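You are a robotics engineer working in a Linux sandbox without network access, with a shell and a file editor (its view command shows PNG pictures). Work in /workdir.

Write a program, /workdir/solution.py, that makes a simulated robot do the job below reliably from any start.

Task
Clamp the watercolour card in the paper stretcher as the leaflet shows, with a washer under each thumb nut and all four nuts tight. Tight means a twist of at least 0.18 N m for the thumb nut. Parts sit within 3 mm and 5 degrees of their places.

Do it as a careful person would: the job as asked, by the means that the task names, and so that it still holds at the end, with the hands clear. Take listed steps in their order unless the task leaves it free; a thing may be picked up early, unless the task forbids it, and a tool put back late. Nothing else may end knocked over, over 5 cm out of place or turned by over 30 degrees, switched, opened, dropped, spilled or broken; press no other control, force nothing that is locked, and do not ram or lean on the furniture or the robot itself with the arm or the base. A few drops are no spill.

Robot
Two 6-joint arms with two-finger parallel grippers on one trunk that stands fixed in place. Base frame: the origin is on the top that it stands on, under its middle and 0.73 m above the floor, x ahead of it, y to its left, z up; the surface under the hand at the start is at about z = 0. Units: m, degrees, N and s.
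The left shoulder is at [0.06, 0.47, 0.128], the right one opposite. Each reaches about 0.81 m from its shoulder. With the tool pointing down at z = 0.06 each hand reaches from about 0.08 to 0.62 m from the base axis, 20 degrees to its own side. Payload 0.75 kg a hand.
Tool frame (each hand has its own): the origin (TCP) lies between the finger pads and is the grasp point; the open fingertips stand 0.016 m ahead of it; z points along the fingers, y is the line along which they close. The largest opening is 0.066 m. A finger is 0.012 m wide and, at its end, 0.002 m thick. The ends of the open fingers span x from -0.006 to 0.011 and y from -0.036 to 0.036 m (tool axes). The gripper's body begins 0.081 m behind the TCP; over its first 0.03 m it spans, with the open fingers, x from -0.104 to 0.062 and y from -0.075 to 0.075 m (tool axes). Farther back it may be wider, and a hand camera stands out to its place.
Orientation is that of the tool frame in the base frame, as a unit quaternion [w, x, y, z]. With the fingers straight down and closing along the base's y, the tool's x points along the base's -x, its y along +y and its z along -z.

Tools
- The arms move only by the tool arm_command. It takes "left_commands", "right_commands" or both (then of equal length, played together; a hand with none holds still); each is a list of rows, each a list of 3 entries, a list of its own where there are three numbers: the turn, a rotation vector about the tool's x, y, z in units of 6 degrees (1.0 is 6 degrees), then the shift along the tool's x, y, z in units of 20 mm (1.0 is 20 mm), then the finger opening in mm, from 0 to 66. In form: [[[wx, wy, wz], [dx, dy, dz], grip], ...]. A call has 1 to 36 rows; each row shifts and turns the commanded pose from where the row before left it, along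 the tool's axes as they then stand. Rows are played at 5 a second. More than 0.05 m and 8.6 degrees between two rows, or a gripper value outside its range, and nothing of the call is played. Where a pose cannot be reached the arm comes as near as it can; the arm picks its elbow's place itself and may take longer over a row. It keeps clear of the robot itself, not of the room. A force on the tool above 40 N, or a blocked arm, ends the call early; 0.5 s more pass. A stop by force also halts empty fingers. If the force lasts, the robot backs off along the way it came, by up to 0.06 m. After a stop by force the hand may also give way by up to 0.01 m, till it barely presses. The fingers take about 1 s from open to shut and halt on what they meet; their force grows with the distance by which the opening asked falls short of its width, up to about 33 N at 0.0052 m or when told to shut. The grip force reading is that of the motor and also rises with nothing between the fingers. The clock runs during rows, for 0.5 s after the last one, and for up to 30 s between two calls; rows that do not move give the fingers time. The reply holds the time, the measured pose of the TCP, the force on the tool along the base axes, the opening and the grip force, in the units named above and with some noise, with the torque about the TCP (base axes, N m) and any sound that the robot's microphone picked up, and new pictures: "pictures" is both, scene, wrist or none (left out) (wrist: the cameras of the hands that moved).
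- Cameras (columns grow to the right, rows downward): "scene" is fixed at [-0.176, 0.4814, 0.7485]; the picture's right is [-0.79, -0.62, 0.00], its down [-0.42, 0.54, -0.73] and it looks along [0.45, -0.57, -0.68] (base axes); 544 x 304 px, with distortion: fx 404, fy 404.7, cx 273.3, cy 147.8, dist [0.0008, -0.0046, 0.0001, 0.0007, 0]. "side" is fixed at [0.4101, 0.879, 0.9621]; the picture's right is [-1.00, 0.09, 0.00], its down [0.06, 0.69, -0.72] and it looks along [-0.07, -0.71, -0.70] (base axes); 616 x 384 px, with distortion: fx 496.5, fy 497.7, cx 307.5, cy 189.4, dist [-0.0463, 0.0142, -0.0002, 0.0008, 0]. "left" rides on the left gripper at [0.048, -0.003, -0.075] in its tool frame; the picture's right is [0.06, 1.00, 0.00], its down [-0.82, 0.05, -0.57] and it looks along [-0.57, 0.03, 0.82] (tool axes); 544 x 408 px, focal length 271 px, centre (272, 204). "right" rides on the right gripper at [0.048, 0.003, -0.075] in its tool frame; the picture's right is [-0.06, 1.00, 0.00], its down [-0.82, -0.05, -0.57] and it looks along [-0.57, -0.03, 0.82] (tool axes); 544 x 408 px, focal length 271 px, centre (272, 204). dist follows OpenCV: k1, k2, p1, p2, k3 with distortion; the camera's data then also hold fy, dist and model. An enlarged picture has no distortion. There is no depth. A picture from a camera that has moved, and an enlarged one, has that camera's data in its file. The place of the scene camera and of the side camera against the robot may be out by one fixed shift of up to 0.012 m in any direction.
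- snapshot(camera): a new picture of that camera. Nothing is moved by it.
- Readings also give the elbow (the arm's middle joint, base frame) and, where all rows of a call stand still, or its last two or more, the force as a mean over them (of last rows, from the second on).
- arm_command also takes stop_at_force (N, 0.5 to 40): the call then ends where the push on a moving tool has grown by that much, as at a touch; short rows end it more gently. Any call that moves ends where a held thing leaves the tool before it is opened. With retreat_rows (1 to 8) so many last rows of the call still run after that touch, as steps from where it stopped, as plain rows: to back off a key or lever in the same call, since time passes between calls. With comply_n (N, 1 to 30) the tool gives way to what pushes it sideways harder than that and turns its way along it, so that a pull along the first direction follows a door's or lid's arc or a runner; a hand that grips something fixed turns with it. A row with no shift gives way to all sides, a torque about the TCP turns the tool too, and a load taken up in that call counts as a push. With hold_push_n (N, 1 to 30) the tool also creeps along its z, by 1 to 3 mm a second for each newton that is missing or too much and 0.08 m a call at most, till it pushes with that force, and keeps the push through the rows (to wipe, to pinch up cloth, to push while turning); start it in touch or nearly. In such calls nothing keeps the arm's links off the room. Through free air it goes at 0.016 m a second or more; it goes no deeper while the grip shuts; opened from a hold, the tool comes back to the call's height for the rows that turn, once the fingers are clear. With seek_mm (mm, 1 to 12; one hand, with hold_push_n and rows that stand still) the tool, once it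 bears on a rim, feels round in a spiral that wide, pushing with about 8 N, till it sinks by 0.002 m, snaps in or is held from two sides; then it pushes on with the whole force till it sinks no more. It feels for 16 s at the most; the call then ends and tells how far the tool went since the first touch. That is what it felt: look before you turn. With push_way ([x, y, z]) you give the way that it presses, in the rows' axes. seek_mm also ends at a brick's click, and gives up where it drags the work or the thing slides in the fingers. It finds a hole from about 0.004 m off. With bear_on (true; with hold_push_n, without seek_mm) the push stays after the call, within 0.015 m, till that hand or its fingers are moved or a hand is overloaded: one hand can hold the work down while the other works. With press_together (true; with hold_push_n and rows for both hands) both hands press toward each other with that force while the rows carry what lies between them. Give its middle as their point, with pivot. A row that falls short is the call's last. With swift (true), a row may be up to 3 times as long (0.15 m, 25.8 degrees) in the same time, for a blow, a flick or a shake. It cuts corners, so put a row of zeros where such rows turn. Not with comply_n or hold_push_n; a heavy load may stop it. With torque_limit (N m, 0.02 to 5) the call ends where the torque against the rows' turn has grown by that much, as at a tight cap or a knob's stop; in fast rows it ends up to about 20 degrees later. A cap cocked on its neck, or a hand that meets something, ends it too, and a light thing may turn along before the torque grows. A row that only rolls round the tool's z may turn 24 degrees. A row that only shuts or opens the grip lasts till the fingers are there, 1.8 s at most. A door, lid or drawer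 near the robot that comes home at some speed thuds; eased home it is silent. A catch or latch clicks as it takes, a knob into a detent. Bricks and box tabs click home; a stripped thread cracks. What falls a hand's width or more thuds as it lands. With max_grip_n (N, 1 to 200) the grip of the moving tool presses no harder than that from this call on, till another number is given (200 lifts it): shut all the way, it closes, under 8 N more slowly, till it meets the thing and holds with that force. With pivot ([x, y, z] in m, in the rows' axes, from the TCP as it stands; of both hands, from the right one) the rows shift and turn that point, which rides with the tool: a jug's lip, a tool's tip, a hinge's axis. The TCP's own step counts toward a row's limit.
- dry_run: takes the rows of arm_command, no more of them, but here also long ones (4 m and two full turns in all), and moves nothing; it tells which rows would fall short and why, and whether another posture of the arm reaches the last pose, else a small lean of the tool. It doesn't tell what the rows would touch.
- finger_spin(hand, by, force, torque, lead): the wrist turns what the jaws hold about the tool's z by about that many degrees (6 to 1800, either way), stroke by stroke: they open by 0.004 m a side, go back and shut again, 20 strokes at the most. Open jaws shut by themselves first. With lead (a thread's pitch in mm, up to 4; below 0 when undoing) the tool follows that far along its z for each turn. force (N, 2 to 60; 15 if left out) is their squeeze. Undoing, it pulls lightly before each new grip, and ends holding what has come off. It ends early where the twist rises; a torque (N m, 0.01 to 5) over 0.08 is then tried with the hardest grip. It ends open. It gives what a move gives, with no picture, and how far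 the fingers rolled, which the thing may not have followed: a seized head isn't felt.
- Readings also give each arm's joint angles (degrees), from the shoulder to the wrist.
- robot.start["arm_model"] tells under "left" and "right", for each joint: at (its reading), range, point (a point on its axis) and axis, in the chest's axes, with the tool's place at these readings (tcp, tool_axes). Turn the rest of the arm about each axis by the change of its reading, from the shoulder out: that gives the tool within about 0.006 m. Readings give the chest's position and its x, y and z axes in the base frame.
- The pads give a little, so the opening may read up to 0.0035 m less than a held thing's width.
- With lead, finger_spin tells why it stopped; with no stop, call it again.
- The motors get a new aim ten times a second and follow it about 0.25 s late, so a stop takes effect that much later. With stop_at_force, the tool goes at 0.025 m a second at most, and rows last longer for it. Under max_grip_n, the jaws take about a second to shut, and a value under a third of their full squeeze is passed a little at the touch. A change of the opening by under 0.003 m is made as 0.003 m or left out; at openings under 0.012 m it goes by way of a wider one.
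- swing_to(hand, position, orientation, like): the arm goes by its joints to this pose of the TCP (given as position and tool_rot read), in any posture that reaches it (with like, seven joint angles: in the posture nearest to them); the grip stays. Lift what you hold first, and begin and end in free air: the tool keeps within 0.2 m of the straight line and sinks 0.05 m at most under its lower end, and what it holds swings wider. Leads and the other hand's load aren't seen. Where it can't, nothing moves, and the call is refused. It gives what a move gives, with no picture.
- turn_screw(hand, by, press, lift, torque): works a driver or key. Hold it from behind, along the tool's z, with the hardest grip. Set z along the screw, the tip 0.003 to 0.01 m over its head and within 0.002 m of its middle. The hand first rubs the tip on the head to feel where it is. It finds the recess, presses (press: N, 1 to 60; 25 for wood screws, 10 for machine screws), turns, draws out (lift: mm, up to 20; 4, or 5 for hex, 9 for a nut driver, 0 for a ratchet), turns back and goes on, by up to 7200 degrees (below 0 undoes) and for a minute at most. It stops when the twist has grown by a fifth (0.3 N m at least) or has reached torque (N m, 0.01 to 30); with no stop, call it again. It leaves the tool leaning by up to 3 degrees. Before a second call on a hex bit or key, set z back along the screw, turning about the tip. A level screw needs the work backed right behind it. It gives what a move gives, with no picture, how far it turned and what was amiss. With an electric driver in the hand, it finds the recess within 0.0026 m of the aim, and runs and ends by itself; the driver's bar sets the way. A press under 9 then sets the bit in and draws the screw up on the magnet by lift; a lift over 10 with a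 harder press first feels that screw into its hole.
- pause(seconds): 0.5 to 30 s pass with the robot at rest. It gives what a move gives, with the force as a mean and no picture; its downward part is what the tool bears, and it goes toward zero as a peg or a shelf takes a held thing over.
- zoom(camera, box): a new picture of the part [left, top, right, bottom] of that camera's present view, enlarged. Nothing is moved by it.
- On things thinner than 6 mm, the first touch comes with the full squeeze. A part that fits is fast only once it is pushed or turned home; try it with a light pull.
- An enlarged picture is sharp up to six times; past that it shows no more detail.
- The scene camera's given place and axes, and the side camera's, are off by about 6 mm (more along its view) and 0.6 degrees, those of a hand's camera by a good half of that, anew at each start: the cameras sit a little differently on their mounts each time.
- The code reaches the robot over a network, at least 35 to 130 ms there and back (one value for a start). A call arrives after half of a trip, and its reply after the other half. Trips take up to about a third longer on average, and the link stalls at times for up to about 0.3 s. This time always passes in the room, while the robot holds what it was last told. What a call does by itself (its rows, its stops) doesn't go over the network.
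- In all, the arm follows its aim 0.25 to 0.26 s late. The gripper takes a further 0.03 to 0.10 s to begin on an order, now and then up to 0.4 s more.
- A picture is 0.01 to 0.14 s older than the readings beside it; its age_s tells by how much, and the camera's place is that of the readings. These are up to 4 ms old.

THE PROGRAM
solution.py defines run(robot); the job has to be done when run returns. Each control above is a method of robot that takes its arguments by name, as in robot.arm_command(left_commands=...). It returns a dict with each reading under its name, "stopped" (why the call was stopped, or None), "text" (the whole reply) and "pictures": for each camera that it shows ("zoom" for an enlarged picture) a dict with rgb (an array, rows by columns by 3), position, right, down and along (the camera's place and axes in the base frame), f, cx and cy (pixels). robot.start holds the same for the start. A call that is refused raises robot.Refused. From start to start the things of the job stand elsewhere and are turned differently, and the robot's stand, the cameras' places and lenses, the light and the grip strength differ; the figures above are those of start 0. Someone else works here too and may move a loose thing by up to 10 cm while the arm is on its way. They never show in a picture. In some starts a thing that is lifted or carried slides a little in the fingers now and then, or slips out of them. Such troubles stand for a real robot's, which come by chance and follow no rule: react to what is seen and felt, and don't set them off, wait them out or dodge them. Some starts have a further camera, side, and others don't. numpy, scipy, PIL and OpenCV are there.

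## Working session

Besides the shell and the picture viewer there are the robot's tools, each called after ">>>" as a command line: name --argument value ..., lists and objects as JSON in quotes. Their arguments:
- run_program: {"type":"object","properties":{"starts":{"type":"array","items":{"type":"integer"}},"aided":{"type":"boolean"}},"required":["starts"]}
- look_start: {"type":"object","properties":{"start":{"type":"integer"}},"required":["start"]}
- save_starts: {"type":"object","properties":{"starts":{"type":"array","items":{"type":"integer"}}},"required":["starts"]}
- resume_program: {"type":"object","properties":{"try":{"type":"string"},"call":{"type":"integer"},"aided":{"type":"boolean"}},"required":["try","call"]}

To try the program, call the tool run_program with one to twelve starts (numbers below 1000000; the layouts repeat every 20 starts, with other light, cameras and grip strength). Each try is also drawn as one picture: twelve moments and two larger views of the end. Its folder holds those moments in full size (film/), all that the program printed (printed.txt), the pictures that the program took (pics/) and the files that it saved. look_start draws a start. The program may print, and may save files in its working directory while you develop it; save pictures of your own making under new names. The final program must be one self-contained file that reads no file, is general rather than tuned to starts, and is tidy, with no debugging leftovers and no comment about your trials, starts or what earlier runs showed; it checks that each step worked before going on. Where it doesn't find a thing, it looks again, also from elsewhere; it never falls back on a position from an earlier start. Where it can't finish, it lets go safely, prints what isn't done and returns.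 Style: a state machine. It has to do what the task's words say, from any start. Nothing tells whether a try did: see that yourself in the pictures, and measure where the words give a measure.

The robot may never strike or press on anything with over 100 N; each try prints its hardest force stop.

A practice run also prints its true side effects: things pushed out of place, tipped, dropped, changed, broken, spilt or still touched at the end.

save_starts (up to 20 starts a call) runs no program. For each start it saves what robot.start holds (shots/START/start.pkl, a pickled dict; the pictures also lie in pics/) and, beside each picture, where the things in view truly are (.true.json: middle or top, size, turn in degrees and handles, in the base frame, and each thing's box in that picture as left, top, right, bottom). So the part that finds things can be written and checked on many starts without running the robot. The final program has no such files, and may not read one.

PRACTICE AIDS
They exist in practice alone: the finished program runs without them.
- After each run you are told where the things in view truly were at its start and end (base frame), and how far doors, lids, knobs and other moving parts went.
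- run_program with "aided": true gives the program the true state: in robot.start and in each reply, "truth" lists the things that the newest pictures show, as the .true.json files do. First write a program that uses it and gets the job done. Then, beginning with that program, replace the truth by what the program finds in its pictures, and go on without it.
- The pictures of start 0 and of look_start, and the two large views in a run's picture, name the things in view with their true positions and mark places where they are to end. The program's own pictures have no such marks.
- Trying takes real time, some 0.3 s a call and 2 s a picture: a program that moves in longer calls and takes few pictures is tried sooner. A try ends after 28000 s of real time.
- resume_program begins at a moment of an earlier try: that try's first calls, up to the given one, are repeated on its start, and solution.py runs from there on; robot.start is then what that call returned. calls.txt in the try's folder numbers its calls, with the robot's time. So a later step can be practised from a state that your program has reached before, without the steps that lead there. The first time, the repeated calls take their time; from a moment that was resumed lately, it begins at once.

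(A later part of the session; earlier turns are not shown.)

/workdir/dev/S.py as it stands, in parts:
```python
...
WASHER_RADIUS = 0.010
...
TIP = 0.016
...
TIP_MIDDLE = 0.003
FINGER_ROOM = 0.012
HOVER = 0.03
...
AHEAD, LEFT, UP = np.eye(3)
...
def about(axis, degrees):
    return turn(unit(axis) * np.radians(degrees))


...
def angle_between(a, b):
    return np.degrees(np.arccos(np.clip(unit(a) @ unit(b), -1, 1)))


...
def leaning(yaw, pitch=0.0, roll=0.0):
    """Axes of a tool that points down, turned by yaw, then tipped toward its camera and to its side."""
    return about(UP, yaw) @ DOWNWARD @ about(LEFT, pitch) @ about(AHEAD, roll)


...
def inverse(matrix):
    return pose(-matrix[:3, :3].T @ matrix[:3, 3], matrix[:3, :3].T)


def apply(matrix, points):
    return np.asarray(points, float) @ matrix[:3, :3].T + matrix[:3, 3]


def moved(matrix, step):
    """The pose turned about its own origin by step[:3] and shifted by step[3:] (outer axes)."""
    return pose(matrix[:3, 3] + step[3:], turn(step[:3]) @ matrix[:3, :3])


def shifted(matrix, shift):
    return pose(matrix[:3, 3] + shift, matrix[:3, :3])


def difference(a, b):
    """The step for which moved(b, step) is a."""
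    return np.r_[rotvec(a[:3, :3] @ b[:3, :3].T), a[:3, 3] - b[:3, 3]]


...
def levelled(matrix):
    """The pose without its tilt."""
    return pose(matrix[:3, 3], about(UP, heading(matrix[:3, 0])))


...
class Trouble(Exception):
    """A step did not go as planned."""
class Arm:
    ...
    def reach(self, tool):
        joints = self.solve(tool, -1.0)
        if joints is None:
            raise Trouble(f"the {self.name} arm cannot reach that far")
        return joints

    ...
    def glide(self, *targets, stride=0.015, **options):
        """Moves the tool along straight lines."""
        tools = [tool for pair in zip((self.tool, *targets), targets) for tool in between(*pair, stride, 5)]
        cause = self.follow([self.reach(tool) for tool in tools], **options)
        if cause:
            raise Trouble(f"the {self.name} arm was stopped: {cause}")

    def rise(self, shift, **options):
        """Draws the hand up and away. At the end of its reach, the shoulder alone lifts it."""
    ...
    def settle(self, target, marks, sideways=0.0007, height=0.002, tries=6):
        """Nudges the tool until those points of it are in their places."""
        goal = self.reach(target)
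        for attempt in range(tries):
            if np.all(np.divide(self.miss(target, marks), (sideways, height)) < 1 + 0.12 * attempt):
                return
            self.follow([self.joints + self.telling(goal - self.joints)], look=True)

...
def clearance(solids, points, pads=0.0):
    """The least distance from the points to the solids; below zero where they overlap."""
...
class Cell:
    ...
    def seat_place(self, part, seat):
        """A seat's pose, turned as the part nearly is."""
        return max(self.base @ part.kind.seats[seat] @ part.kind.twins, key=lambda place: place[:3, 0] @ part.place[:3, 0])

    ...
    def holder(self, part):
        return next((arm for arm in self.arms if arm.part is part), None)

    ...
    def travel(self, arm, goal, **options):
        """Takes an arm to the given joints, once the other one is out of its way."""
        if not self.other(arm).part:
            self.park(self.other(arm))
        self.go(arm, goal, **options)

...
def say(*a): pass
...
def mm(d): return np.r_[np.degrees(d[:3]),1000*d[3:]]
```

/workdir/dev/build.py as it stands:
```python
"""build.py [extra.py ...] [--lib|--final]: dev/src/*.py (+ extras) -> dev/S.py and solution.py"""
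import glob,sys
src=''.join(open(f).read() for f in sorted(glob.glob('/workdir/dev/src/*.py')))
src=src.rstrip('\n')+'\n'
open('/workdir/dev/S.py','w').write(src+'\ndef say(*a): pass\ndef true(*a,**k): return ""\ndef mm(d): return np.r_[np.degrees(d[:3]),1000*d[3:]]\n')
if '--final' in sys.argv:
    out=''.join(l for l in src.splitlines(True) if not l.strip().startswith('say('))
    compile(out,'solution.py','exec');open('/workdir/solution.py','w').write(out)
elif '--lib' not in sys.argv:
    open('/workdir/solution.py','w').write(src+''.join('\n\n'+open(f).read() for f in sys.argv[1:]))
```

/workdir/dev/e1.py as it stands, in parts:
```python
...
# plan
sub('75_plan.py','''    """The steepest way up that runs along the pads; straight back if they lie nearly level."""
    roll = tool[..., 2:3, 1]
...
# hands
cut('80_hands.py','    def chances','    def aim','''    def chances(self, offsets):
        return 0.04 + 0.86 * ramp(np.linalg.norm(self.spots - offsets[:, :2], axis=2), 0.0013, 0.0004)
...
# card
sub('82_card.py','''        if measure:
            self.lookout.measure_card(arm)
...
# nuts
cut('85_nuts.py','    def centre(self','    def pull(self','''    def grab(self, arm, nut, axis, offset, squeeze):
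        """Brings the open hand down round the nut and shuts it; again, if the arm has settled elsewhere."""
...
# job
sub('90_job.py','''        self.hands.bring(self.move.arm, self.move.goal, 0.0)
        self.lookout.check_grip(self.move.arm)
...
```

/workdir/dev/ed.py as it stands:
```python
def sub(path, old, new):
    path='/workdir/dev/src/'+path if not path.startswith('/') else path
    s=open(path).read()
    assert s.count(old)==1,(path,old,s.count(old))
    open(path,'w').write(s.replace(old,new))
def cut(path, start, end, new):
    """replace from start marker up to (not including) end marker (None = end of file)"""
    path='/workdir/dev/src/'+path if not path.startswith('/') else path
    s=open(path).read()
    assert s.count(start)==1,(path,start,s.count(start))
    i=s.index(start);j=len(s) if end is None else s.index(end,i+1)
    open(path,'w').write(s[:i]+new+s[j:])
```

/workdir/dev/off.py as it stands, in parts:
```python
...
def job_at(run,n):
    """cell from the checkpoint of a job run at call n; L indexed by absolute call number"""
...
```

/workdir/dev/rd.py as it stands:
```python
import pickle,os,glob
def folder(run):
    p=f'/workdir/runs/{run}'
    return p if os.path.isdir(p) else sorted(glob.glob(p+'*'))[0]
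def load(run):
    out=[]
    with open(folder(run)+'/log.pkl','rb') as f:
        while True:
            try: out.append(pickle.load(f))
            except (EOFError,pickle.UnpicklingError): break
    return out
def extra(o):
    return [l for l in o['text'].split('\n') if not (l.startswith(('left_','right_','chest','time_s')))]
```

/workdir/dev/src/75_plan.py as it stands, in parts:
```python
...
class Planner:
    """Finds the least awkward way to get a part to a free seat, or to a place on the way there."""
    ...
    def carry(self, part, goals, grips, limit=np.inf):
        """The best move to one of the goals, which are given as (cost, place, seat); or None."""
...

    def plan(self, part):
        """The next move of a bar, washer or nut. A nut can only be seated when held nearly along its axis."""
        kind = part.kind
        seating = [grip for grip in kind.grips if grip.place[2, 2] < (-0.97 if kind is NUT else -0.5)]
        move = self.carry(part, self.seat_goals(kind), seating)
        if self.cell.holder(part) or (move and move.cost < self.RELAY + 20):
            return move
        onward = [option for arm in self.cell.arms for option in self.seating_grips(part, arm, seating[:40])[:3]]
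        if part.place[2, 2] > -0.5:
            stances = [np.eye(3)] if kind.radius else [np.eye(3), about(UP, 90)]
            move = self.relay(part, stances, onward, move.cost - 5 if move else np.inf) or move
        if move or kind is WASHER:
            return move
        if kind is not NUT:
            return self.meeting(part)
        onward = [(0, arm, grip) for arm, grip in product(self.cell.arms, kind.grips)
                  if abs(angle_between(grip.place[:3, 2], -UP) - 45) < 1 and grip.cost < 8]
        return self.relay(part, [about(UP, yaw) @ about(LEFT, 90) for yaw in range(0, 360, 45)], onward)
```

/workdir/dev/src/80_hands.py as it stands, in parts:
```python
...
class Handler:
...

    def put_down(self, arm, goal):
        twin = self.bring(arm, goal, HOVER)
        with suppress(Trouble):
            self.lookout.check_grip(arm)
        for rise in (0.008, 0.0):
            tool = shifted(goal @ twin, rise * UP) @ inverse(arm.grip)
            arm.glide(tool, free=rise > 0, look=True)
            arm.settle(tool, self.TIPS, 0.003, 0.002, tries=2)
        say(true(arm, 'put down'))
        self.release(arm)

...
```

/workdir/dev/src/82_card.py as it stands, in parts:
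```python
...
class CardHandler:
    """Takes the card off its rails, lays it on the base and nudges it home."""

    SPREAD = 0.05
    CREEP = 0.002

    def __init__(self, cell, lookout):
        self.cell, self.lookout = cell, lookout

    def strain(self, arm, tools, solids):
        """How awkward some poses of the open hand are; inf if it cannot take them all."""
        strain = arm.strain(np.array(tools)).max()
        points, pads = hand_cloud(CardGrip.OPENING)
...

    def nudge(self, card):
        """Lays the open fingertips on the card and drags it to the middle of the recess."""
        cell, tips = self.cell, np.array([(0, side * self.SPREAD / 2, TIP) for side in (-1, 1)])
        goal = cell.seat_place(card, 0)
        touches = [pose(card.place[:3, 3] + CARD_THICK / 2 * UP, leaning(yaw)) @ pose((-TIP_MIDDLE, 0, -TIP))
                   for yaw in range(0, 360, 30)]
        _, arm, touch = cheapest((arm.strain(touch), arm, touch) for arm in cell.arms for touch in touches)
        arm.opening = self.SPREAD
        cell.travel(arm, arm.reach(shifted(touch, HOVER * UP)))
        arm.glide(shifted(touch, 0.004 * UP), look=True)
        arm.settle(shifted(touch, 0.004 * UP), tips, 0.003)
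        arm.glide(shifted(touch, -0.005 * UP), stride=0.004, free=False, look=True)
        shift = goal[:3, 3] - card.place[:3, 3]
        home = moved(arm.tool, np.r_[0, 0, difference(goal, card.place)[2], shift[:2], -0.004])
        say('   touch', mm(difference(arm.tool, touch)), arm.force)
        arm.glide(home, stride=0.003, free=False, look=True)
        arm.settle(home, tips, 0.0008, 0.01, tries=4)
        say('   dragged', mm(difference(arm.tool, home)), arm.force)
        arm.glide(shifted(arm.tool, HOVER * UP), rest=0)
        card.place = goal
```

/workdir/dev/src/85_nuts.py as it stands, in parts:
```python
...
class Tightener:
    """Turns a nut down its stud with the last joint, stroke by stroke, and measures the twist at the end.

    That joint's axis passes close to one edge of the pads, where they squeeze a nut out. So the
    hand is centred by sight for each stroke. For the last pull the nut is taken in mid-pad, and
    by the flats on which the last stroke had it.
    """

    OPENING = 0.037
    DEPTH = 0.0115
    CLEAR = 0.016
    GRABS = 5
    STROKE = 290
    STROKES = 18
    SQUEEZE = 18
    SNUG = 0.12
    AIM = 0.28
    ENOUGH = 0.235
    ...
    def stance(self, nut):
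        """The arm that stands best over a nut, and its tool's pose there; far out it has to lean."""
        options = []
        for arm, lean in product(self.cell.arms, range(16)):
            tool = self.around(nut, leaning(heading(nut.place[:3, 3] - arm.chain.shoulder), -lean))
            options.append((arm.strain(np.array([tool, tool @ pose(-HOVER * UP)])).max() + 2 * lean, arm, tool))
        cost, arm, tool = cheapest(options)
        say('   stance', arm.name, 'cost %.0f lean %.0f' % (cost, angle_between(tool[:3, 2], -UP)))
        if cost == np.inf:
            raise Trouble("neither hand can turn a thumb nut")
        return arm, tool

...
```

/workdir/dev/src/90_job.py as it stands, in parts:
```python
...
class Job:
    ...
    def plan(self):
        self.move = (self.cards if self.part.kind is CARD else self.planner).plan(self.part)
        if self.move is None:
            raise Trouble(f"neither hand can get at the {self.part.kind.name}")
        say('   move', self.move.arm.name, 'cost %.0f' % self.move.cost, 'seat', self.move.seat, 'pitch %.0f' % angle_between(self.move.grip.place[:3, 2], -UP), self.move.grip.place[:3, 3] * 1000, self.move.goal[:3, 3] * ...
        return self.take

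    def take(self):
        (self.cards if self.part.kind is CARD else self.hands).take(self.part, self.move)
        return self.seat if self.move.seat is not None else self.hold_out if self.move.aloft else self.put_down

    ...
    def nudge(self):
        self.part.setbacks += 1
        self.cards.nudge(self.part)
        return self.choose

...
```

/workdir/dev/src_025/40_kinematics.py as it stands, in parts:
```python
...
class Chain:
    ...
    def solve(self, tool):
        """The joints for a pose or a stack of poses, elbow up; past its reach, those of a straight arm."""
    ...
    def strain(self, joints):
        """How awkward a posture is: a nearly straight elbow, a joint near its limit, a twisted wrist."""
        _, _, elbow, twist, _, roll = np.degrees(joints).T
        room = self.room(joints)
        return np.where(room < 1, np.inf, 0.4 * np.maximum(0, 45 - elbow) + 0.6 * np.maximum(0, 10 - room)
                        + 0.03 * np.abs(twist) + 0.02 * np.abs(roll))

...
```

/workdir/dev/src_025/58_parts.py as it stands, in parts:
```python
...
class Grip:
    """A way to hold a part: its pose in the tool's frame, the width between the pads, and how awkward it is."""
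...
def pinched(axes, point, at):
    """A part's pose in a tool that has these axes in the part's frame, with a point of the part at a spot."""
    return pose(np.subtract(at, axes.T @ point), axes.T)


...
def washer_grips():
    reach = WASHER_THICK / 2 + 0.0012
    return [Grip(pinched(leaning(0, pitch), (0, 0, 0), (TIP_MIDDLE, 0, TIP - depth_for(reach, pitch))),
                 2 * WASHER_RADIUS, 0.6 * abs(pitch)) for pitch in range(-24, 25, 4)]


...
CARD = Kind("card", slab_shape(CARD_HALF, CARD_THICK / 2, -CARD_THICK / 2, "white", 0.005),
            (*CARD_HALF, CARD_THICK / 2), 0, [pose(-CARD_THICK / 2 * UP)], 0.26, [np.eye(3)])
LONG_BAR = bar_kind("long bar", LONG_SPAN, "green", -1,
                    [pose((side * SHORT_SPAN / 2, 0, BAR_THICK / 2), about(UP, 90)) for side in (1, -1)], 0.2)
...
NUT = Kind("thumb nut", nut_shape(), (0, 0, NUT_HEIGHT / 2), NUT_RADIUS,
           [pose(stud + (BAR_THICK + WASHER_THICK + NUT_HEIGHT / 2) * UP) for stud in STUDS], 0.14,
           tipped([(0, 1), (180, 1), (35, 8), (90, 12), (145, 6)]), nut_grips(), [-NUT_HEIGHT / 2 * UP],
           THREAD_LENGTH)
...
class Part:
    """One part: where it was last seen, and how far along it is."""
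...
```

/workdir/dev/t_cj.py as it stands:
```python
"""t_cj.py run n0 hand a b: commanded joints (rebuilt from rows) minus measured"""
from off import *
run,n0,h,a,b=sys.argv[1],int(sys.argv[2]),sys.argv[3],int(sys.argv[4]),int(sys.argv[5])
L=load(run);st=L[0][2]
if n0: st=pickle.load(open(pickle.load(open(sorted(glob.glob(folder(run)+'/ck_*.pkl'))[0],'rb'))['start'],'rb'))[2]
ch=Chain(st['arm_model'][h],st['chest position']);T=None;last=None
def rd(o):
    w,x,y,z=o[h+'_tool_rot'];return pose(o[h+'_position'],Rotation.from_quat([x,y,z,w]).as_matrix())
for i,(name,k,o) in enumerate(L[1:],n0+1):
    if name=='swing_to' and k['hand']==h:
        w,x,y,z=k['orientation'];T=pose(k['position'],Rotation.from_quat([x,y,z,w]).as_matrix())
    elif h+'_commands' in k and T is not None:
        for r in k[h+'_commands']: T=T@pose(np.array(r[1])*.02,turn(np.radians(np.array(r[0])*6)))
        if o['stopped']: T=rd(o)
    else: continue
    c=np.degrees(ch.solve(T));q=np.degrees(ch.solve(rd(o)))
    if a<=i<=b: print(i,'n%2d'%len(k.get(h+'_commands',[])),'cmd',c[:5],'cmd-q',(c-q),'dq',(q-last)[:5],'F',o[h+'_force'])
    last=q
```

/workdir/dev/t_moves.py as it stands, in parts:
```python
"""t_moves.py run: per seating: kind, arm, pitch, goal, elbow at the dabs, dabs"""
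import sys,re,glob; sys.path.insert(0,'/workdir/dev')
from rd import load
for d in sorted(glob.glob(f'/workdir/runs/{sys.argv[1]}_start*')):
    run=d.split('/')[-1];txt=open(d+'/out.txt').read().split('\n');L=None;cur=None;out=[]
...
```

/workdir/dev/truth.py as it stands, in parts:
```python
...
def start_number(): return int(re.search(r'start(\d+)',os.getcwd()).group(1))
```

```bash
cd /workdir/dev; cat > e3.py <<'EOF'
from ed import *
sub('40_kinematics.py','''        return np.where(room < 1, np.inf, 0.4 * np.maximum(0, 45 - elbow) + 0.6 * np.maximum(0, 10 - room)
                        + 0.03 * np.abs(twist) + 0.02 * np.abs(roll))''','''        return np.where(room < 1, np.inf, np.interp(elbow, (10, 35, 45), (34, 4, 0)) + 0.6 * np.maximum(0, 10 - room)
                        + 0.03 * np.abs(twist) + 0.02 * np.abs(roll))''')
sub('85_nuts.py','.max() + 2 * lean, arm, tool))','.max() + 2.6 * lean, arm, tool))')
sub('58_parts.py','2 * WASHER_RADIUS, 0.6 * abs(pitch))','2 * WASHER_RADIUS, 0.02 * pitch ** 2 + 0.2 * abs(pitch))')
sub('75_plan.py','''    def plan(self, part):
        """The next move of a bar''','''    def clearings(self, part):
        """Places close by, on the same level, where a part would have more room round it."""
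        solids, goals = self.cell.solids(part), []
        outline = apply(part.place, part.kind.cloud)
        outline[:, 2] = outline[:, 2].min()
        least = min(0.003, clearance(solids, outline + 0.004 * UP) - 0.0005)
        for distance, yaw in product((0.015, 0.03, 0.045), range(0, 360, 30)):
            shift = distance * about(UP, yaw)[:, 0]
            if (all(clearance(solids, outline + share * shift + 0.004 * UP) > least for share in (0.25, 0.5, 0.75, 1))
                    and clearance(self.cell.fixed, outline.mean(0)[None] + shift - 0.003 * UP) < 0):
                room = clearance(solids, outline + shift + 0.024 * UP)
                goals.append((2000 * (0.024 - room) + 200 * distance, shifted(levelled(part.place), shift), None))
        return sorted(goals, key=lambda goal: goal[0])

    def dragging(self, part, goals):
        """A move that drags a part to one of the goals; its grip has the open fingertips just above the part."""
        top = (part.kind.cloud @ part.place[:3, :3].T)[:, 2].max() + 0.004
        part.place = levelled(part.place)
        grips = [Grip(pinched(leaning(yaw), top * UP, (TIP_MIDDLE, 0, TIP)), min(part.kind.half[0], 0.038))
                 for yaw in (range(0, 180, 30) if part.kind is CARD else [90])]
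        return self.carry(part, goals, grips)

    def plan(self, part):
        """The next move of a bar''')
sub('80_hands.py','''    def put_down(self, arm, goal):''','''    def drag(self, part, goals):
        """Presses the open fingertips on a part and drags it to one of the goals."""
        move = self.planner.dragging(part, goals)
        if move is None:
            raise Trouble(f"neither hand can get at the {part.kind.name}")
        arm, above = move.arm, part.place @ move.twin @ inverse(move.grip.place)
        arm.opening = move.grip.width + FINGER_ROOM
        tips = np.array([(0, side * arm.opening / 2, TIP) for side in (-1, 1)])
        self.cell.travel(arm, arm.reach(shifted(above, HOVER * UP)))
        arm.glide(above, look=True)
        arm.settle(above, tips, 0.002)
        arm.glide(shifted(above, -0.009 * UP), stride=0.004, free=False, look=True)
        end = moved(arm.tool, np.r_[0, 0, difference(move.goal, part.place)[2:5], -0.004])
        say('   touch', mm(difference(arm.tool, above)), arm.force)
        arm.glide(end, stride=0.003, free=False, look=True)
        arm.settle(end, tips, 0.0008, 0.01, tries=4)
        say('   dragged', mm(difference(arm.tool, end)), arm.force)
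        part.place = move.goal
        arm.rise(HOVER * UP, rest=0)

    def put_down(self, arm, goal):''')
cut('82_card.py','''
    def nudge(self, card):''',None,'\n\n')
sub('82_card.py','''"""Takes the card off its rails, lays it on the base and nudges it home."""

    SPREAD = 0.05
''','''"""Takes the card off its rails and lays it on the base."""

''')
sub('90_job.py','''        if self.move is None:
            raise Trouble(f"neither hand can get at the {self.part.kind.name}")
''','''        if self.move is None:
            if self.cell.holder(self.part):
                raise Trouble(f"the other hand cannot take the {self.part.kind.name} over")
            return self.shove
''')
sub('90_job.py','''    def take(self):
''','''    def shove(self):
        self.part.setbacks += 1
        self.hands.drag(self.part, self.planner.clearings(self.part))
        return self.choose

    def take(self):
''')
sub('90_job.py','''        self.cards.nudge(self.part)
''','''        self.hands.drag(self.part, [(0, self.cell.seat_place(self.part, 0), 0)])
''')
EOF
python3 e3.py; python3 build.py --lib; tail -8 src/82_card.py | cat -A | cut -c1-80 | tail -5
cat > t_shove.py <<'EOF'
from off import *
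import glob
print(sorted(g.split('/')[-1] for g in glob.glob('/workdir/runs/025_start4/ck*')))
cell=job_at('025_start4',328);pl=Planner(cell)
bar=[p for p in cell.parts if p.kind is LONG_BAR and not p.done][0];print(bar.place,cell.base[:3,3])
t=time.time();print(pl.plan(bar),time.time()-t)
g=pl.clearings(bar);print([(round(c,1),(1000*(p[:3,3]-bar.place[:3,3])).round()) for c,p,_ in g[:6]])
m=pl.dragging(bar,g);print(m.arm.name,m.cost,m.goal[:3,3]-bar.place[:3,3],time.time()-t)
bar.place=m.goal;m=pl.plan(bar);print(m and m.cost)
card=[p for p in cell.parts if p.kind is CARD][0];cell.parts=[card]
m=pl.dragging(card,[(0,cell.seat_place(card,0),0)]);print(m.arm.name,m.cost,card.place@m.twin@inverse(m.grip.place))
for run,n in(('025_start9',826),('025_start13',779),('025_start4',328)):
    cell=job_at(run,n);T=Tightener(cell,None)
    for s in NUT.seats:
        arm,tool=T.stance(Part(NUT,cell.base@s));print(run,arm.name,'lean %.0f'%angle_between(tool[:3,2],-UP),np.degrees(arm.solve(tool)).round())
EOF
python3 t_shove.py
```

```text
        for tool in grip.way_out(move.goal @ pose(slid * (1, 1, 0))):$
            arm.glide(tool, stride=0.008, free=False, look=True)$
            say('   out', mm(difference(arm.tool, tool)), arm.force)$
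$
$
['ck_036_161.6.pkl', 'ck_072_256.6.pkl', 'ck_083_276.7.pkl', 'ck_085_284.1.pkl', 'ck_151_371.9.pkl', 'ck_224_472.9.pkl', 'ck_228_485.6.pkl', 'ck_303_589.8.pkl', 'ck_307_609.8.pkl', 'ck_328_659.4.pkl', 'ck_330_670.4.pkl', 'ck_332_684.9.pkl', 'ck_334_697.2.pkl', 'ck_337_712.7.pkl', 'ck_339_721.8.pkl', 'ck_342_737.3.pkl']
[[-0.01 -1.   -0.    0.24]
 [ 1.   -0.01 -0.   -0.18]
 [ 0.   -0.    1.    0.02]
 [ 0.    0.    0.    1.  ]] [ 0.36 -0.16  0.04]
None 1.7157421112060547
[(np.float64(4.5), array([-26.,  15.,   0.])), (np.float64(4.5), array([-30.,   0.,   0.])), (np.float64(4.5), array([-26., -15.,   0.])), (np.float64(7.5), array([-22.,  39.,   0.])), (np.float64(7.5), array([-23., -39.,   0.])), (np.float64(13.3), array([-15.,   0.,   0.]))]
right 8.513301939622522 [-0.03 -0.02  0.  ] 1.7452850341796875
3.1723222884775364
right 1.4873582738720184 [[-0.87 -0.49  0.    0.37]
 [-0.49  0.87  0.   -0.16]
 [ 0.    0.   -1.    0.06]
 [ 0.    0.    0.    1.  ]]
025_start9 right lean 0 [ 50.  15. 106.  -3.  60.  -3.]
025_start9 left lean 0 [-66.  46.  57.   1.  76.  -2.]
025_start9 right lean 0 [35. 36. 74. -4. 71. -2.]
025_start9 left lean 11 [-51.  58.  36.   1.  74.  -2.]
025_start13 right lean 0 [56. 20. 98. -2. 61.  8.]
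025_start13 left lean 0 [-61.  37.  73.  -1.  71.   3.]
025_start13 right lean 0 [39. 40. 68. -2. 72.  6.]
025_start13 left lean 3 [-47.  56.  39.  -1.  83.   4.]
025_start4 right lean 0 [ 45.   8. 114.  -5.  58.  -2.]
025_start4 right lean 0 [65. 40. 68. -5. 72. -2.]
025_start4 right lean 0 [30. 31. 83. -6. 66. -2.]
025_start4 right lean 5 [50. 57. 37. -5. 80. -2.]
```

```bash
cd /workdir; python3 - <<'EOF'
import sys; sys.path.insert(0,'dev')
from ed import *
sub('85_nuts.py','.max() + 2.6 * lean, arm, tool))','.max() + self.LEAN_COST * lean, arm, tool))')
sub('85_nuts.py','    OPENING = 0.037\n','    LEAN_COST = 2.6\n    OPENING = 0.037\n')
EOF
cat > dev/x12.py <<'EOF'
LIMIT[0]=3600
if truth.start_number() in (21,25,24): Tightener.LEAN_COST=3.3
EOF
cat dev/truth.py | head -30; python3 dev/build.py dev/xjob.py dev/x12.py; python3 -m pyflakes solution.py 2>/dev/null | grep -v "may be undefined\|unable to detect" | head
```

```text
import json,glob,os,re
def layout(i):
    out={}
    for f in glob.glob(f'/workdir/shots/{i%20}/pics/*.true.json'):
        for t in json.load(open(f))['things']: out[(t['name'],tuple(t['centre']))]=t
    return list(out.values())
def yb(i): return round([t for t in layout(i) if t['name']=='watercolour card'][0]['centre'][1]-0.28,4)
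def start_number(): return int(re.search(r'start(\d+)',os.getcwd()).group(1))
```

>>> run_program --starts '[29,21,31,32,24,25,39,36]' --aided true

```text
start 29: the program ran to its end; ended at 2212 s after 939 calls; force stops 0; side effects: none; picture: runs/026_start29/film.png
truly, at the start (base frame, m): watercolour card middle [0.42, 0.172, 0.041], turned -90.0 degrees; long clamp bar middle [0.36, -0.293, 0.02], turned 0.0 degrees; short clamp bar middle [0.467, -0.401, 0.02], turned -176.0 degrees; long clamp bar middle [0.36, -0.353, 0.02], turned 0.0 degrees; short clamp bar middle [0.322, -0.541, 0.017], turned 74.0 degrees; washer middle [0.3, 0.257, 0.022], turned -90.0 degrees; washer middle [0.3, 0.2, 0.022], turned -90.0 degrees; washer middle [0.3, 0.143, 0.022], turned -90.0 degrees; washer middle [0.3, 0.086, 0.022], turned -90.0 degrees; thumb nut middle [0.246, 0.163, 0.02], turned 5.0 degrees; thumb nut middle [0.171, 0.272, 0.008], turned 121.0 degrees; thumb nut middle [0.184, 0.025, 0.012], turned 85.0 degrees; thumb nut middle [0.186, -0.053, 0.012], turned -91.0 degrees; stretcher base middle [0.36, -0.108, 0.041], turned -90.0 degrees; stretcher parts board middle [0.36, -0.108, 0.02], turned -90.0 degrees; brush handle middle [0.33, 0.367, 0.053], turned -90.0 degrees
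truly, at the end (base frame, m): watercolour card middle [0.356, -0.107, 0.035], turned -90.0 degrees; long clamp bar middle [0.275, -0.107, 0.044], turned 90.0 degrees; short clamp bar middle [0.357, 0.007, 0.044], turned 180.0 degrees; long clamp bar middle [0.439, -0.106, 0.044], turned 90.0 degrees; short clamp bar middle [0.357, -0.22, 0.044], turned 0.0 degrees; washer middle [0.275, -0.219, 0.054], turned -149.0 degrees; washer middle [0.44, -0.219, 0.054], turned -177.0 degrees; washer middle [0.439, 0.006, 0.054], turned -83.0 degrees; washer middle [0.275, 0.006, 0.054], turned -27.0 degrees; thumb nut middle [0.44, 0.006, 0.064], turned 72.0 degrees; thumb nut middle [0.276, -0.22, 0.064], turned 22.0 degrees; thumb nut middle [0.276, 0.006, 0.064], turned 11.0 degrees; thumb nut middle [0.44, -0.22, 0.064], turned -171.0 degrees; brush handle middle [0.33, 0.367, 0.053], turned -90.0 degrees; water pot middle [0.33, 0.447, 0.036], turned -90.0 degrees; brush head middle [0.25, 0.367, 0.041], turned -90.0 degrees
The card is clamped, and all four thumb nuts are tight.

start 21: the program ran to its end; ended at 2122 s after 909 calls; force stops 4, the hardest at 48 N; side effects: none; picture: runs/026_start21/film.png
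truly, at the start (base frame, m): watercolour card middle [0.42, 0.172, 0.041], turned -90.0 degrees; long clamp bar middle [0.36, -0.293, 0.02], turned 0.0 degrees; short clamp bar middle [0.314, -0.395, 0.02], turned -170.0 degrees; long clamp bar middle [0.422, -0.532, 0.014], turned 179.0 degrees; short clamp bar middle [0.36, -0.473, 0.02], turned 0.0 degrees; washer middle [0.3, 0.257, 0.022], turned -90.0 degrees; washer middle [0.3, 0.2, 0.022], turned -90.0 degrees; washer middle [0.3, 0.143, 0.022], turned -90.0 degrees; washer middle [0.3, 0.086, 0.022], turned -90.0 degrees; thumb nut middle [0.154, 0.093, 0.008], turned 13.0 degrees; thumb nut middle [0.184, 0.128, 0.012], turned -91.0 degrees; thumb nut middle [0.156, 0.247, 0.008], turned 20.0 degrees; thumb nut middle [0.186, -0.199, 0.012], turned -80.0 degrees; stretcher base middle [0.36, -0.108, 0.041], turned -90.0 degrees; stretcher parts board middle [0.36, -0.108, 0.02], turned -90.0 degrees; stretcher leaflet middle [0.649, -0.132, 0.133], turned -90.0 degrees
truly, at the end (base frame, m): watercolour card middle [0.359, -0.11, 0.035], turned -90.0 degrees; long clamp bar middle [0.276, -0.109, 0.044], turned 89.0 degrees; short clamp bar middle [0.361, 0.005, 0.044], turned 179.0 degrees; long clamp bar middle [0.441, -0.11, 0.044], turned -91.0 degrees; short clamp bar middle [0.358, -0.223, 0.044], turned -1.0 degrees; washer middle [0.438, -0.224, 0.054], turned -173.0 degrees; washer middle [0.274, -0.22, 0.054], turned -131.0 degrees; washer middle [0.278, 0.005, 0.054], turned -46.0 degrees; thumb nut middle [0.279, 0.005, 0.064], turned -136.0 degrees; thumb nut middle [0.439, -0.224, 0.064], turned 120.0 degrees; thumb nut middle [0.443, 0.002, 0.064], turned 160.0 degrees; thumb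 nut middle [0.275, -0.221, 0.064], turned -95.0 degrees; brush handle middle [0.33, 0.367, 0.053], turned -90.0 degrees; water pot middle [0.33, 0.447, 0.036], turned -90.0 degrees; brush head middle [0.25, 0.367, 0.041], turned -90.0 degrees; water pot lid middle [0.25, 0.447, 0.018], turned -90.0 degrees
The card is clamped, and all four thumb nuts are tight.

start 31: the program ran to its end; ended at 1326 s after 431 calls; force stops 0; side effects: none; picture: runs/026_start31/film.png
truly, at the start (base frame, m): watercolour card middle [0.42, 0.172, 0.041], turned -90.0 degrees; long clamp bar middle [0.18, -0.152, 0.01], turned 93.0 degrees; short clamp bar middle [0.36, -0.413, 0.02], turned 0.0 degrees; long clamp bar middle [0.36, -0.353, 0.02], turned 0.0 degrees; short clamp bar middle [0.384, -0.543, 0.014], turned 170.0 degrees; washer middle [0.3, 0.257, 0.022], turned -90.0 degrees; washer middle [0.3, 0.2, 0.022], turned -90.0 degrees; washer middle [0.3, 0.143, 0.022], turned -90.0 degrees; washer middle [0.3, 0.086, 0.022], turned -90.0 degrees; thumb nut middle [0.185, 0.259, 0.012], turned -86.0 degrees; thumb nut middle [0.189, 0.177, 0.01], turned 71.0 degrees; thumb nut middle [0.504, -0.03, 0.02], turned -74.0 degrees; thumb nut middle [0.232, 0.056, 0.02], turned 135.0 degrees; stretcher base middle [0.36, -0.108, 0.041], turned -90.0 degrees; stretcher parts board middle [0.36, -0.108, 0.02], turned -90.0 degrees; brush handle middle [0.33, 0.367, 0.053], turned -90.0 degrees
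truly, at the end (base frame, m): watercolour card middle [0.363, -0.107, 0.035], turned -90.0 degrees; long clamp bar middle [0.278, -0.108, 0.044], turned 90.0 degrees; short clamp bar middle [0.359, -0.221, 0.044], turned 0.0 degrees; long clamp bar middle [0.443, -0.107, 0.044], turned 90.0 degrees; short clamp bar middle [0.362, 0.006, 0.044], turned 0.0 degrees; washer middle [0.3, 0.257, 0.022], turned -90.0 degrees; washer middle [0.3, 0.2, 0.022], turned -90.0 degrees; washer middle [0.3, 0.143, 0.022], turned -90.0 degrees; washer middle [0.279, 0.006, 0.054], turned 5.0 degrees; thumb nut middle [0.185, 0.259, 0.012], turned -86.0 degrees; thumb nut middle [0.189, 0.177, 0.01], turned 71.0 degrees; thumb nut middle [0.504, -0.03, 0.02], turned -74.0 degrees; thumb nut middle [0.232, 0.056, 0.02], turned 135.0 degrees; brush handle middle [0.33, 0.367, 0.053], turned -90.0 degrees; water pot middle [0.33, 0.447, 0.036], turned -90.0 degrees; brush head middle [0.25, 0.367, 0.041], turned -90.0 degrees
Not done: 3 x washer, 4 x thumb nut (a washer was not found)

start 32: the program ran to its end; ended at 761 s after 182 calls; force stops 0; side effects: none; picture: runs/026_start32/film.png
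truly, at the start (base frame, m): watercolour card middle [0.42, 0.272, 0.041], turned -90.0 degrees; long clamp bar middle [0.36, -0.193, 0.02], turned 0.0 degrees; short clamp bar middle [0.36, -0.313, 0.02], turned 0.0 degrees; long clamp bar middle [0.36, -0.253, 0.02], turned 0.0 degrees; short clamp bar middle [0.307, -0.428, 0.018], turned 58.0 degrees; washer middle [0.3, 0.357, 0.022], turned -90.0 degrees; washer middle [0.3, 0.3, 0.022], turned -90.0 degrees; washer middle [0.3, 0.243, 0.022], turned -90.0 degrees; washer middle [0.3, 0.186, 0.022], turned -90.0 degrees; thumb nut middle [0.24, 0.316, 0.02], turned -74.0 degrees; thumb nut middle [0.178, 0.072, 0.008], turned 30.0 degrees; thumb nut middle [0.147, 0.351, 0.008], turned 162.0 degrees; thumb nut middle [0.513, 0.274, 0.02], turned -2.0 degrees; stretcher base middle [0.36, -0.008, 0.041], turned -90.0 degrees; brush handle middle [0.33, 0.467, 0.053], turned -90.0 degrees; stretcher parts board middle [0.36, -0.008, 0.02], turned -90.0 degrees
truly, at the end (base frame, m): watercolour card middle [0.36, -0.005, 0.036], turned 89.0 degrees; long clamp bar middle [0.36, -0.193, 0.02], turned 0.0 degrees; short clamp bar middle [0.36, -0.313, 0.02], turned 0.0 degrees; long clamp bar middle [0.36, -0.253, 0.02], turned 0.0 degrees; short clamp bar middle [0.307, -0.428, 0.018], turned 58.0 degrees; washer middle [0.3, 0.357, 0.022], turned -90.0 degrees; washer middle [0.3, 0.3, 0.022], turned -90.0 degrees; washer middle [0.3, 0.243, 0.022], turned -90.0 degrees; washer middle [0.3, 0.186, 0.022], turned -90.0 degrees; thumb nut middle [0.24, 0.316, 0.02], turned -74.0 degrees; thumb nut middle [0.178, 0.072, 0.008], turned 30.0 degrees; thumb nut middle [0.147, 0.351, 0.008], turned 162.0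 degrees; thumb nut middle [0.513, 0.274, 0.02], turned -2.0 degrees; brush handle middle [0.33, 0.467, 0.053], turned -90.0 degrees; brush head middle [0.25, 0.467, 0.041], turned -90.0 degrees; water pot middle [0.33, 0.547, 0.036], turned -90.0 degrees
Not done: 1 x card, 2 x long bar, 2 x short bar, 4 x washer, 4 x thumb nut (a card was not found)

start 24: the program ran to its end; ended at 1917 s after 856 calls; force stops 0; side effects: none; picture: runs/026_start24/film.png
truly, at the start (base frame, m): watercolour card middle [0.42, 0.122, 0.041], turned -90.0 degrees; long clamp bar middle [0.341, -0.351, 0.02], turned -170.0 degrees; short clamp bar middle [0.443, -0.464, 0.02], turned 170.0 degrees; long clamp bar middle [0.207, -0.158, 0.02], turned -97.0 degrees; short clamp bar middle [0.283, -0.559, 0.02], turned 93.0 degrees; washer middle [0.3, 0.207, 0.022], turned -90.0 degrees; washer middle [0.3, 0.15, 0.022], turned -90.0 degrees; washer middle [0.3, 0.093, 0.022], turned -90.0 degrees; washer middle [0.3, 0.036, 0.022], turned -90.0 degrees; thumb nut middle [0.169, 0.166, 0.008], turned -8.0 degrees; thumb nut middle [0.145, 0.122, 0.008], turned -102.0 degrees; thumb nut middle [0.508, -0.12, 0.02], turned -125.0 degrees; thumb nut middle [0.503, -0.047, 0.02], turned -82.0 degrees; stretcher base middle [0.36, -0.158, 0.041], turned -90.0 degrees; stretcher parts board middle [0.36, -0.158, 0.02], turned -90.0 degrees; brush handle middle [0.33, 0.317, 0.053], turned -90.0 degrees
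truly, at the end (base frame, m): watercolour card middle [0.357, -0.16, 0.035], turned -90.0 degrees; long clamp bar middle [0.439, -0.161, 0.044], turned -90.0 degrees; short clamp bar middle [0.357, -0.274, 0.044], turned 180.0 degrees; long clamp bar middle [0.275, -0.161, 0.044], turned -90.0 degrees; short clamp bar middle [0.358, -0.048, 0.044], turned 180.0 degrees; washer middle [0.275, -0.273, 0.054], turned -44.0 degrees; washer middle [0.439, -0.048, 0.054], turned -114.0 degrees; washer middle [0.276, -0.048, 0.054], turned -113.0 degrees; thumb nut middle [0.44, -0.047, 0.064], turned -35.0 degrees; thumb nut middle [0.275, -0.273, 0.064], turned -79.0 degrees; thumb nut middle [0.439, -0.273, 0.064], turned -148.0 degrees; thumb nut middle [0.276, -0.047, 0.064], turned -107.0 degrees; water pot middle [0.33, 0.397, 0.036], turned -90.0 degrees; brush handle middle [0.33, 0.317, 0.053], turned -90.0 degrees; water pot lid middle [0.25, 0.397, 0.018], turned -90.0 degrees; blotting block middle [0.25, 0.477, 0.023], turned -90.0 degrees
The card is clamped, and all four thumb nuts are tight.

start 25: the program ran to its end; ended at 2066 s after 1017 calls; force stops 0; side effects: none; picture: runs/026_start25/film.png
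truly, at the start (base frame, m): watercolour card middle [0.42, 0.172, 0.041], turned -90.0 degrees; long clamp bar middle [0.36, -0.293, 0.02], turned 0.0 degrees; short clamp bar middle [0.36, -0.413, 0.02], turned 0.0 degrees; long clamp bar middle [0.36, -0.353, 0.02], turned 0.0 degrees; short clamp bar middle [0.388, -0.521, 0.02], turned 42.0 degrees; washer middle [0.3, 0.257, 0.022], turned -90.0 degrees; washer middle [0.3, 0.2, 0.022], turned -90.0 degrees; washer middle [0.3, 0.143, 0.022], turned -90.0 degrees; washer middle [0.3, 0.086, 0.022], turned -90.0 degrees; thumb nut middle [0.209, 0.133, 0.02], turned -47.0 degrees; thumb nut middle [0.155, 0.041, 0.008], turned 69.0 degrees; thumb nut middle [0.179, -0.033, 0.008], turned 162.0 degrees; thumb nut middle [0.229, -0.006, 0.02], turned 48.0 degrees; stretcher base middle [0.36, -0.108, 0.041], turned -90.0 degrees; stretcher parts board middle [0.36, -0.108, 0.02], turned -90.0 degrees; brush handle middle [0.33, 0.367, 0.053], turned -90.0 degrees
truly, at the end (base frame, m): watercolour card middle [0.356, -0.108, 0.035], turned -89.0 degrees; long clamp bar middle [0.276, -0.109, 0.044], turned 90.0 degrees; short clamp bar middle [0.36, -0.222, 0.044], turned 0.0 degrees; long clamp bar middle [0.441, -0.107, 0.044], turned 90.0 degrees; short clamp bar middle [0.358, 0.006, 0.044], turned -180.0 degrees; washer middle [0.277, -0.222, 0.054], turned -158.0 degrees; washer middle [0.442, -0.221, 0.054], turned -173.0 degrees; washer middle [0.44, 0.006, 0.054], turned -93.0 degrees; washer middle [0.275, 0.004, 0.054], turned -24.0 degrees; thumb nut middle [0.44, 0.006, 0.064], turned -48.0 degrees; thumb nut middle [0.276, 0.004, 0.064], turned 1.0 degrees; thumb nut middle [0.278, -0.222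, 0.064], turned 157.0 degrees; thumb nut middle [0.442, -0.22, 0.064], turned 14.0 degrees; brush handle middle [0.33, 0.367, 0.053], turned -90.0 degrees; water pot middle [0.33, 0.447, 0.036], turned -90.0 degrees; brush head middle [0.25, 0.367, 0.041], turned -90.0 degrees
The card is clamped, and all four thumb nuts are tight.

start 39: the program ran to its end; ended at 1860 s after 819 calls; force stops 0; side effects: none; picture: runs/026_start39/film.png
truly, at the start (base frame, m): watercolour card middle [0.42, 0.172, 0.041], turned -90.0 degrees; long clamp bar middle [0.36, -0.293, 0.02], turned 0.0 degrees; short clamp bar middle [0.451, -0.512, 0.02], turned 90.0 degrees; long clamp bar middle [0.36, -0.353, 0.02], turned 0.0 degrees; short clamp bar middle [0.314, -0.457, 0.02], turned 2.0 degrees; washer middle [0.3, 0.257, 0.022], turned -90.0 degrees; washer middle [0.3, 0.2, 0.022], turned -90.0 degrees; washer middle [0.3, 0.143, 0.022], turned -90.0 degrees; washer middle [0.3, 0.086, 0.022], turned -90.0 degrees; thumb nut middle [0.178, 0.146, 0.008], turned 172.0 degrees; thumb nut middle [0.216, 0.248, 0.02], turned 78.0 degrees; thumb nut middle [0.219, -0.042, 0.02], turned -160.0 degrees; thumb nut middle [0.141, 0.241, 0.008], turned 116.0 degrees; brush handle middle [0.33, 0.367, 0.053], turned -90.0 degrees; stretcher base middle [0.36, -0.108, 0.041], turned -90.0 degrees; brush head middle [0.25, 0.367, 0.041], turned -90.0 degrees
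truly, at the end (base frame, m): watercolour card middle [0.357, -0.108, 0.035], turned -90.0 degrees; long clamp bar middle [0.275, -0.108, 0.044], turned 90.0 degrees; short clamp bar middle [0.357, 0.005, 0.044], turned 180.0 degrees; long clamp bar middle [0.44, -0.108, 0.044], turned 90.0 degrees; short clamp bar middle [0.358, -0.222, 0.044], turned 0.0 degrees; washer middle [0.276, -0.221, 0.054], turned -112.0 degrees; washer middle [0.439, -0.222, 0.054], turned -152.0 degrees; washer middle [0.44, 0.005, 0.054], turned -79.0 degrees; thumb nut middle [0.276, 0.005, 0.064], turned 118.0 degrees; thumb nut middle [0.276, -0.221, 0.064], turned -57.0 degrees; thumb nut middle [0.44, -0.221, 0.064], turned 114.0 degrees; thumb nut middle [0.44, 0.005, 0.064], turned -179.0 degrees; brush handle middle [0.33, 0.367, 0.053], turned -90.0 degrees; water pot middle [0.33, 0.447, 0.036], turned -90.0 degrees; brush head middle [0.25, 0.367, 0.041], turned -90.0 degrees; water pot lid middle [0.25, 0.447, 0.018], turned -90.0 degrees
The card is clamped, and all four thumb nuts are tight.

start 36: the program ran to its end; ended at 1950 s after 867 calls; force stops 0; side effects: none; picture: runs/026_start36/film.png
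truly, at the start (base frame, m): watercolour card middle [0.42, 0.222, 0.041], turned -90.0 degrees; long clamp bar middle [0.36, -0.243, 0.02], turned 0.0 degrees; short clamp bar middle [0.36, -0.363, 0.02], turned 0.0 degrees; long clamp bar middle [0.36, -0.303, 0.02], turned 0.0 degrees; short clamp bar middle [0.331, -0.5, 0.008], turned 173.0 degrees; washer middle [0.3, 0.307, 0.022], turned -90.0 degrees; washer middle [0.3, 0.25, 0.022], turned -90.0 degrees; washer middle [0.3, 0.193, 0.022], turned -90.0 degrees; washer middle [0.3, 0.136, 0.022], turned -90.0 degrees; thumb nut middle [0.242, 0.206, 0.02], turned 29.0 degrees; thumb nut middle [0.163, -0.054, 0.008], turned 54.0 degrees; thumb nut middle [0.187, -0.106, 0.01], turned -149.0 degrees; thumb nut middle [0.212, 0.092, 0.02], turned -77.0 degrees; stretcher base middle [0.36, -0.058, 0.041], turned -90.0 degrees; stretcher parts board middle [0.36, -0.058, 0.02], turned -90.0 degrees; brush handle middle [0.33, 0.417, 0.053], turned -90.0 degrees
truly, at the end (base frame, m): watercolour card middle [0.358, -0.057, 0.035], turned -91.0 degrees; long clamp bar middle [0.276, -0.057, 0.044], turned 90.0 degrees; short clamp bar middle [0.357, -0.171, 0.044], turned 0.0 degrees; long clamp bar middle [0.441, -0.058, 0.044], turned 90.0 degrees; short clamp bar middle [0.358, 0.056, 0.044], turned -1.0 degrees; washer middle [0.44, -0.171, 0.054], turned -70.0 degrees; washer middle [0.275, -0.169, 0.054], turned -24.0 degrees; washer middle [0.441, 0.055, 0.054], turned -124.0 degrees; washer middle [0.277, 0.056, 0.054], turned -83.0 degrees; thumb nut middle [0.441, 0.056, 0.064], turned 21.0 degrees; thumb nut middle [0.276, -0.169, 0.064], turned -134.0 degrees; thumb nut middle [0.44,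 -0.17, 0.064], turned -150.0 degrees; thumb nut middle [0.277, 0.057, 0.064], turned -127.0 degrees; brush handle middle [0.33, 0.417, 0.053], turned -90.0 degrees; brush head middle [0.25, 0.417, 0.041], turned -90.0 degrees; water pot middle [0.33, 0.497, 0.036], turned -90.0 degrees
The card is clamped, and all four thumb nuts are tight.
```

```bash
cd /workdir/dev; python3 t_moves.py 026; for k in 29 21 31 32 24 25 39 36; do echo "== $k"; grep "TROUBLE\|SHOVE" ../runs/026_start$k/out.txt | cut -c1-130 | uniq -c; done
```

```text
026_start21 lRp0e81:1 lRp0e0:0! lRp0e0:0! lRp0e39:1 sRp0e0:0! sRp0e90:1 sRp10e39:2 wLp0e41:1 wLp16e43:2 wLp0e0:0 wRp4e106:1 wLp0e0:0 wRp8e82:1 tLp5e46:1 tLp95e0:0! tRp70e0:0 tRp0e103:1 tLp10e27:5 tLp95e0:0 tLp45e0:0 tRp5e76:2
026_start24 lRp0e92:2 lRp0e61:2 sRp0e98:1 sRp0e51:1 wRp4e71:2 wRp16e53:4 wLp0e0:0 wRp0e111:1 wLp0e0:0 wRp4e0:0! wRp4e84:2 tRp10e76:3 tLp20e0:0 tRp0e111:1 tRp10e90:1 tLp0e0:0 tRp10e44:1
026_start25 lRp0e81:1 lRp0e45:5 sRp0e90:4 sRp10e41:2 wLp0e45:1 wLp16e40:7 wLp0e0:0 wRp4e76:1 wLp0e0:0 wRp4e106:1 tRp5e67:1 tRp0e104:2 tLp5e44:2 tLp10e21:2
026_start29 lRp0e81:1 lRp0e46:1 sRp0e0:0! sRp0e89:2 sRp10e37:1 wLp0e40:1 wLp16e42:1 wLp0e0:0 wRp8e80:1 wLp0e0:0 wRp4e0:0! wRp16e114:1 tLp105e0:0 tLp45e0:0 tLp0e54:1 tRp100e0:0 tRp40e0:0 tRp0e73:3 tLp10e23:2! tLp0e0:0 tRp10e0:0! tRp5e107:2
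026_start31 lRp180e0:0 lLp30e54:1 lRp0e48:2 sRp0e92:2 sRp20e44:4 wLp0e49:1!
026_start32 
026_start36 lRp0e68:2 lRp180e0:0! lRp10e43:1 sRp0e82:4 sRp30e37:1 wLp0e41:2 wLp8e43:1 wLp0e0:0 wRp0e94:1 wLp0e0:0 wRp0e64:1 tRp150e0:0 tRp40e0:0 tRp0e95:2 tRp10e56:1 tLp0e68:2 tLp10e47:6
026_start39 lRp0e80:1 lRp0e47:2 sRp0e90:3 sRp10e41:2 wLp0e52:1 wLp16e40:1 wLp0e0:0 wRp4e76:1 wLp0e0:0 wRp4e106:1 tRp0e73:3 tLp0e52:2 tLp10e21:1 tLp0e0:0 tRp10e111:2
== 29
      1 TROUBLE the right arm was stopped on its way
      1 TROUBLE the washer has been moved
      1 TROUBLE a thumb nut is not where it was seen
      1 TROUBLE the thumb nut has been moved
== 21
      1 TROUBLE the right arm was stopped: stopped in row 5 (right hand): the held thing left the tool; the commanded pose is now the meas
      1 TROUBLE the fingers missed the long bar
      1 [120 t=343 r=228 c=41] SHOVE 
      1 TROUBLE the right arm was stopped on its way
      1 TROUBLE the thumb nut has been moved
== 31
      1 TROUBLE a washer is not where it was seen
== 32
      2 TROUBLE the right hand's camera cannot make out the stretcher's base
      1 TROUBLE the left arm cannot reach that far
      1 TROUBLE a card is not where it was seen
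      1 TROUBLE the right arm was stopped on its way
      1 TROUBLE the card is not at its place
      1 TROUBLE a card is not where it was seen
== 24
      1 TROUBLE the washer is not where it should be in the fingers
== 25
== 39
== 36
      1 TROUBLE the long bar has been moved
```

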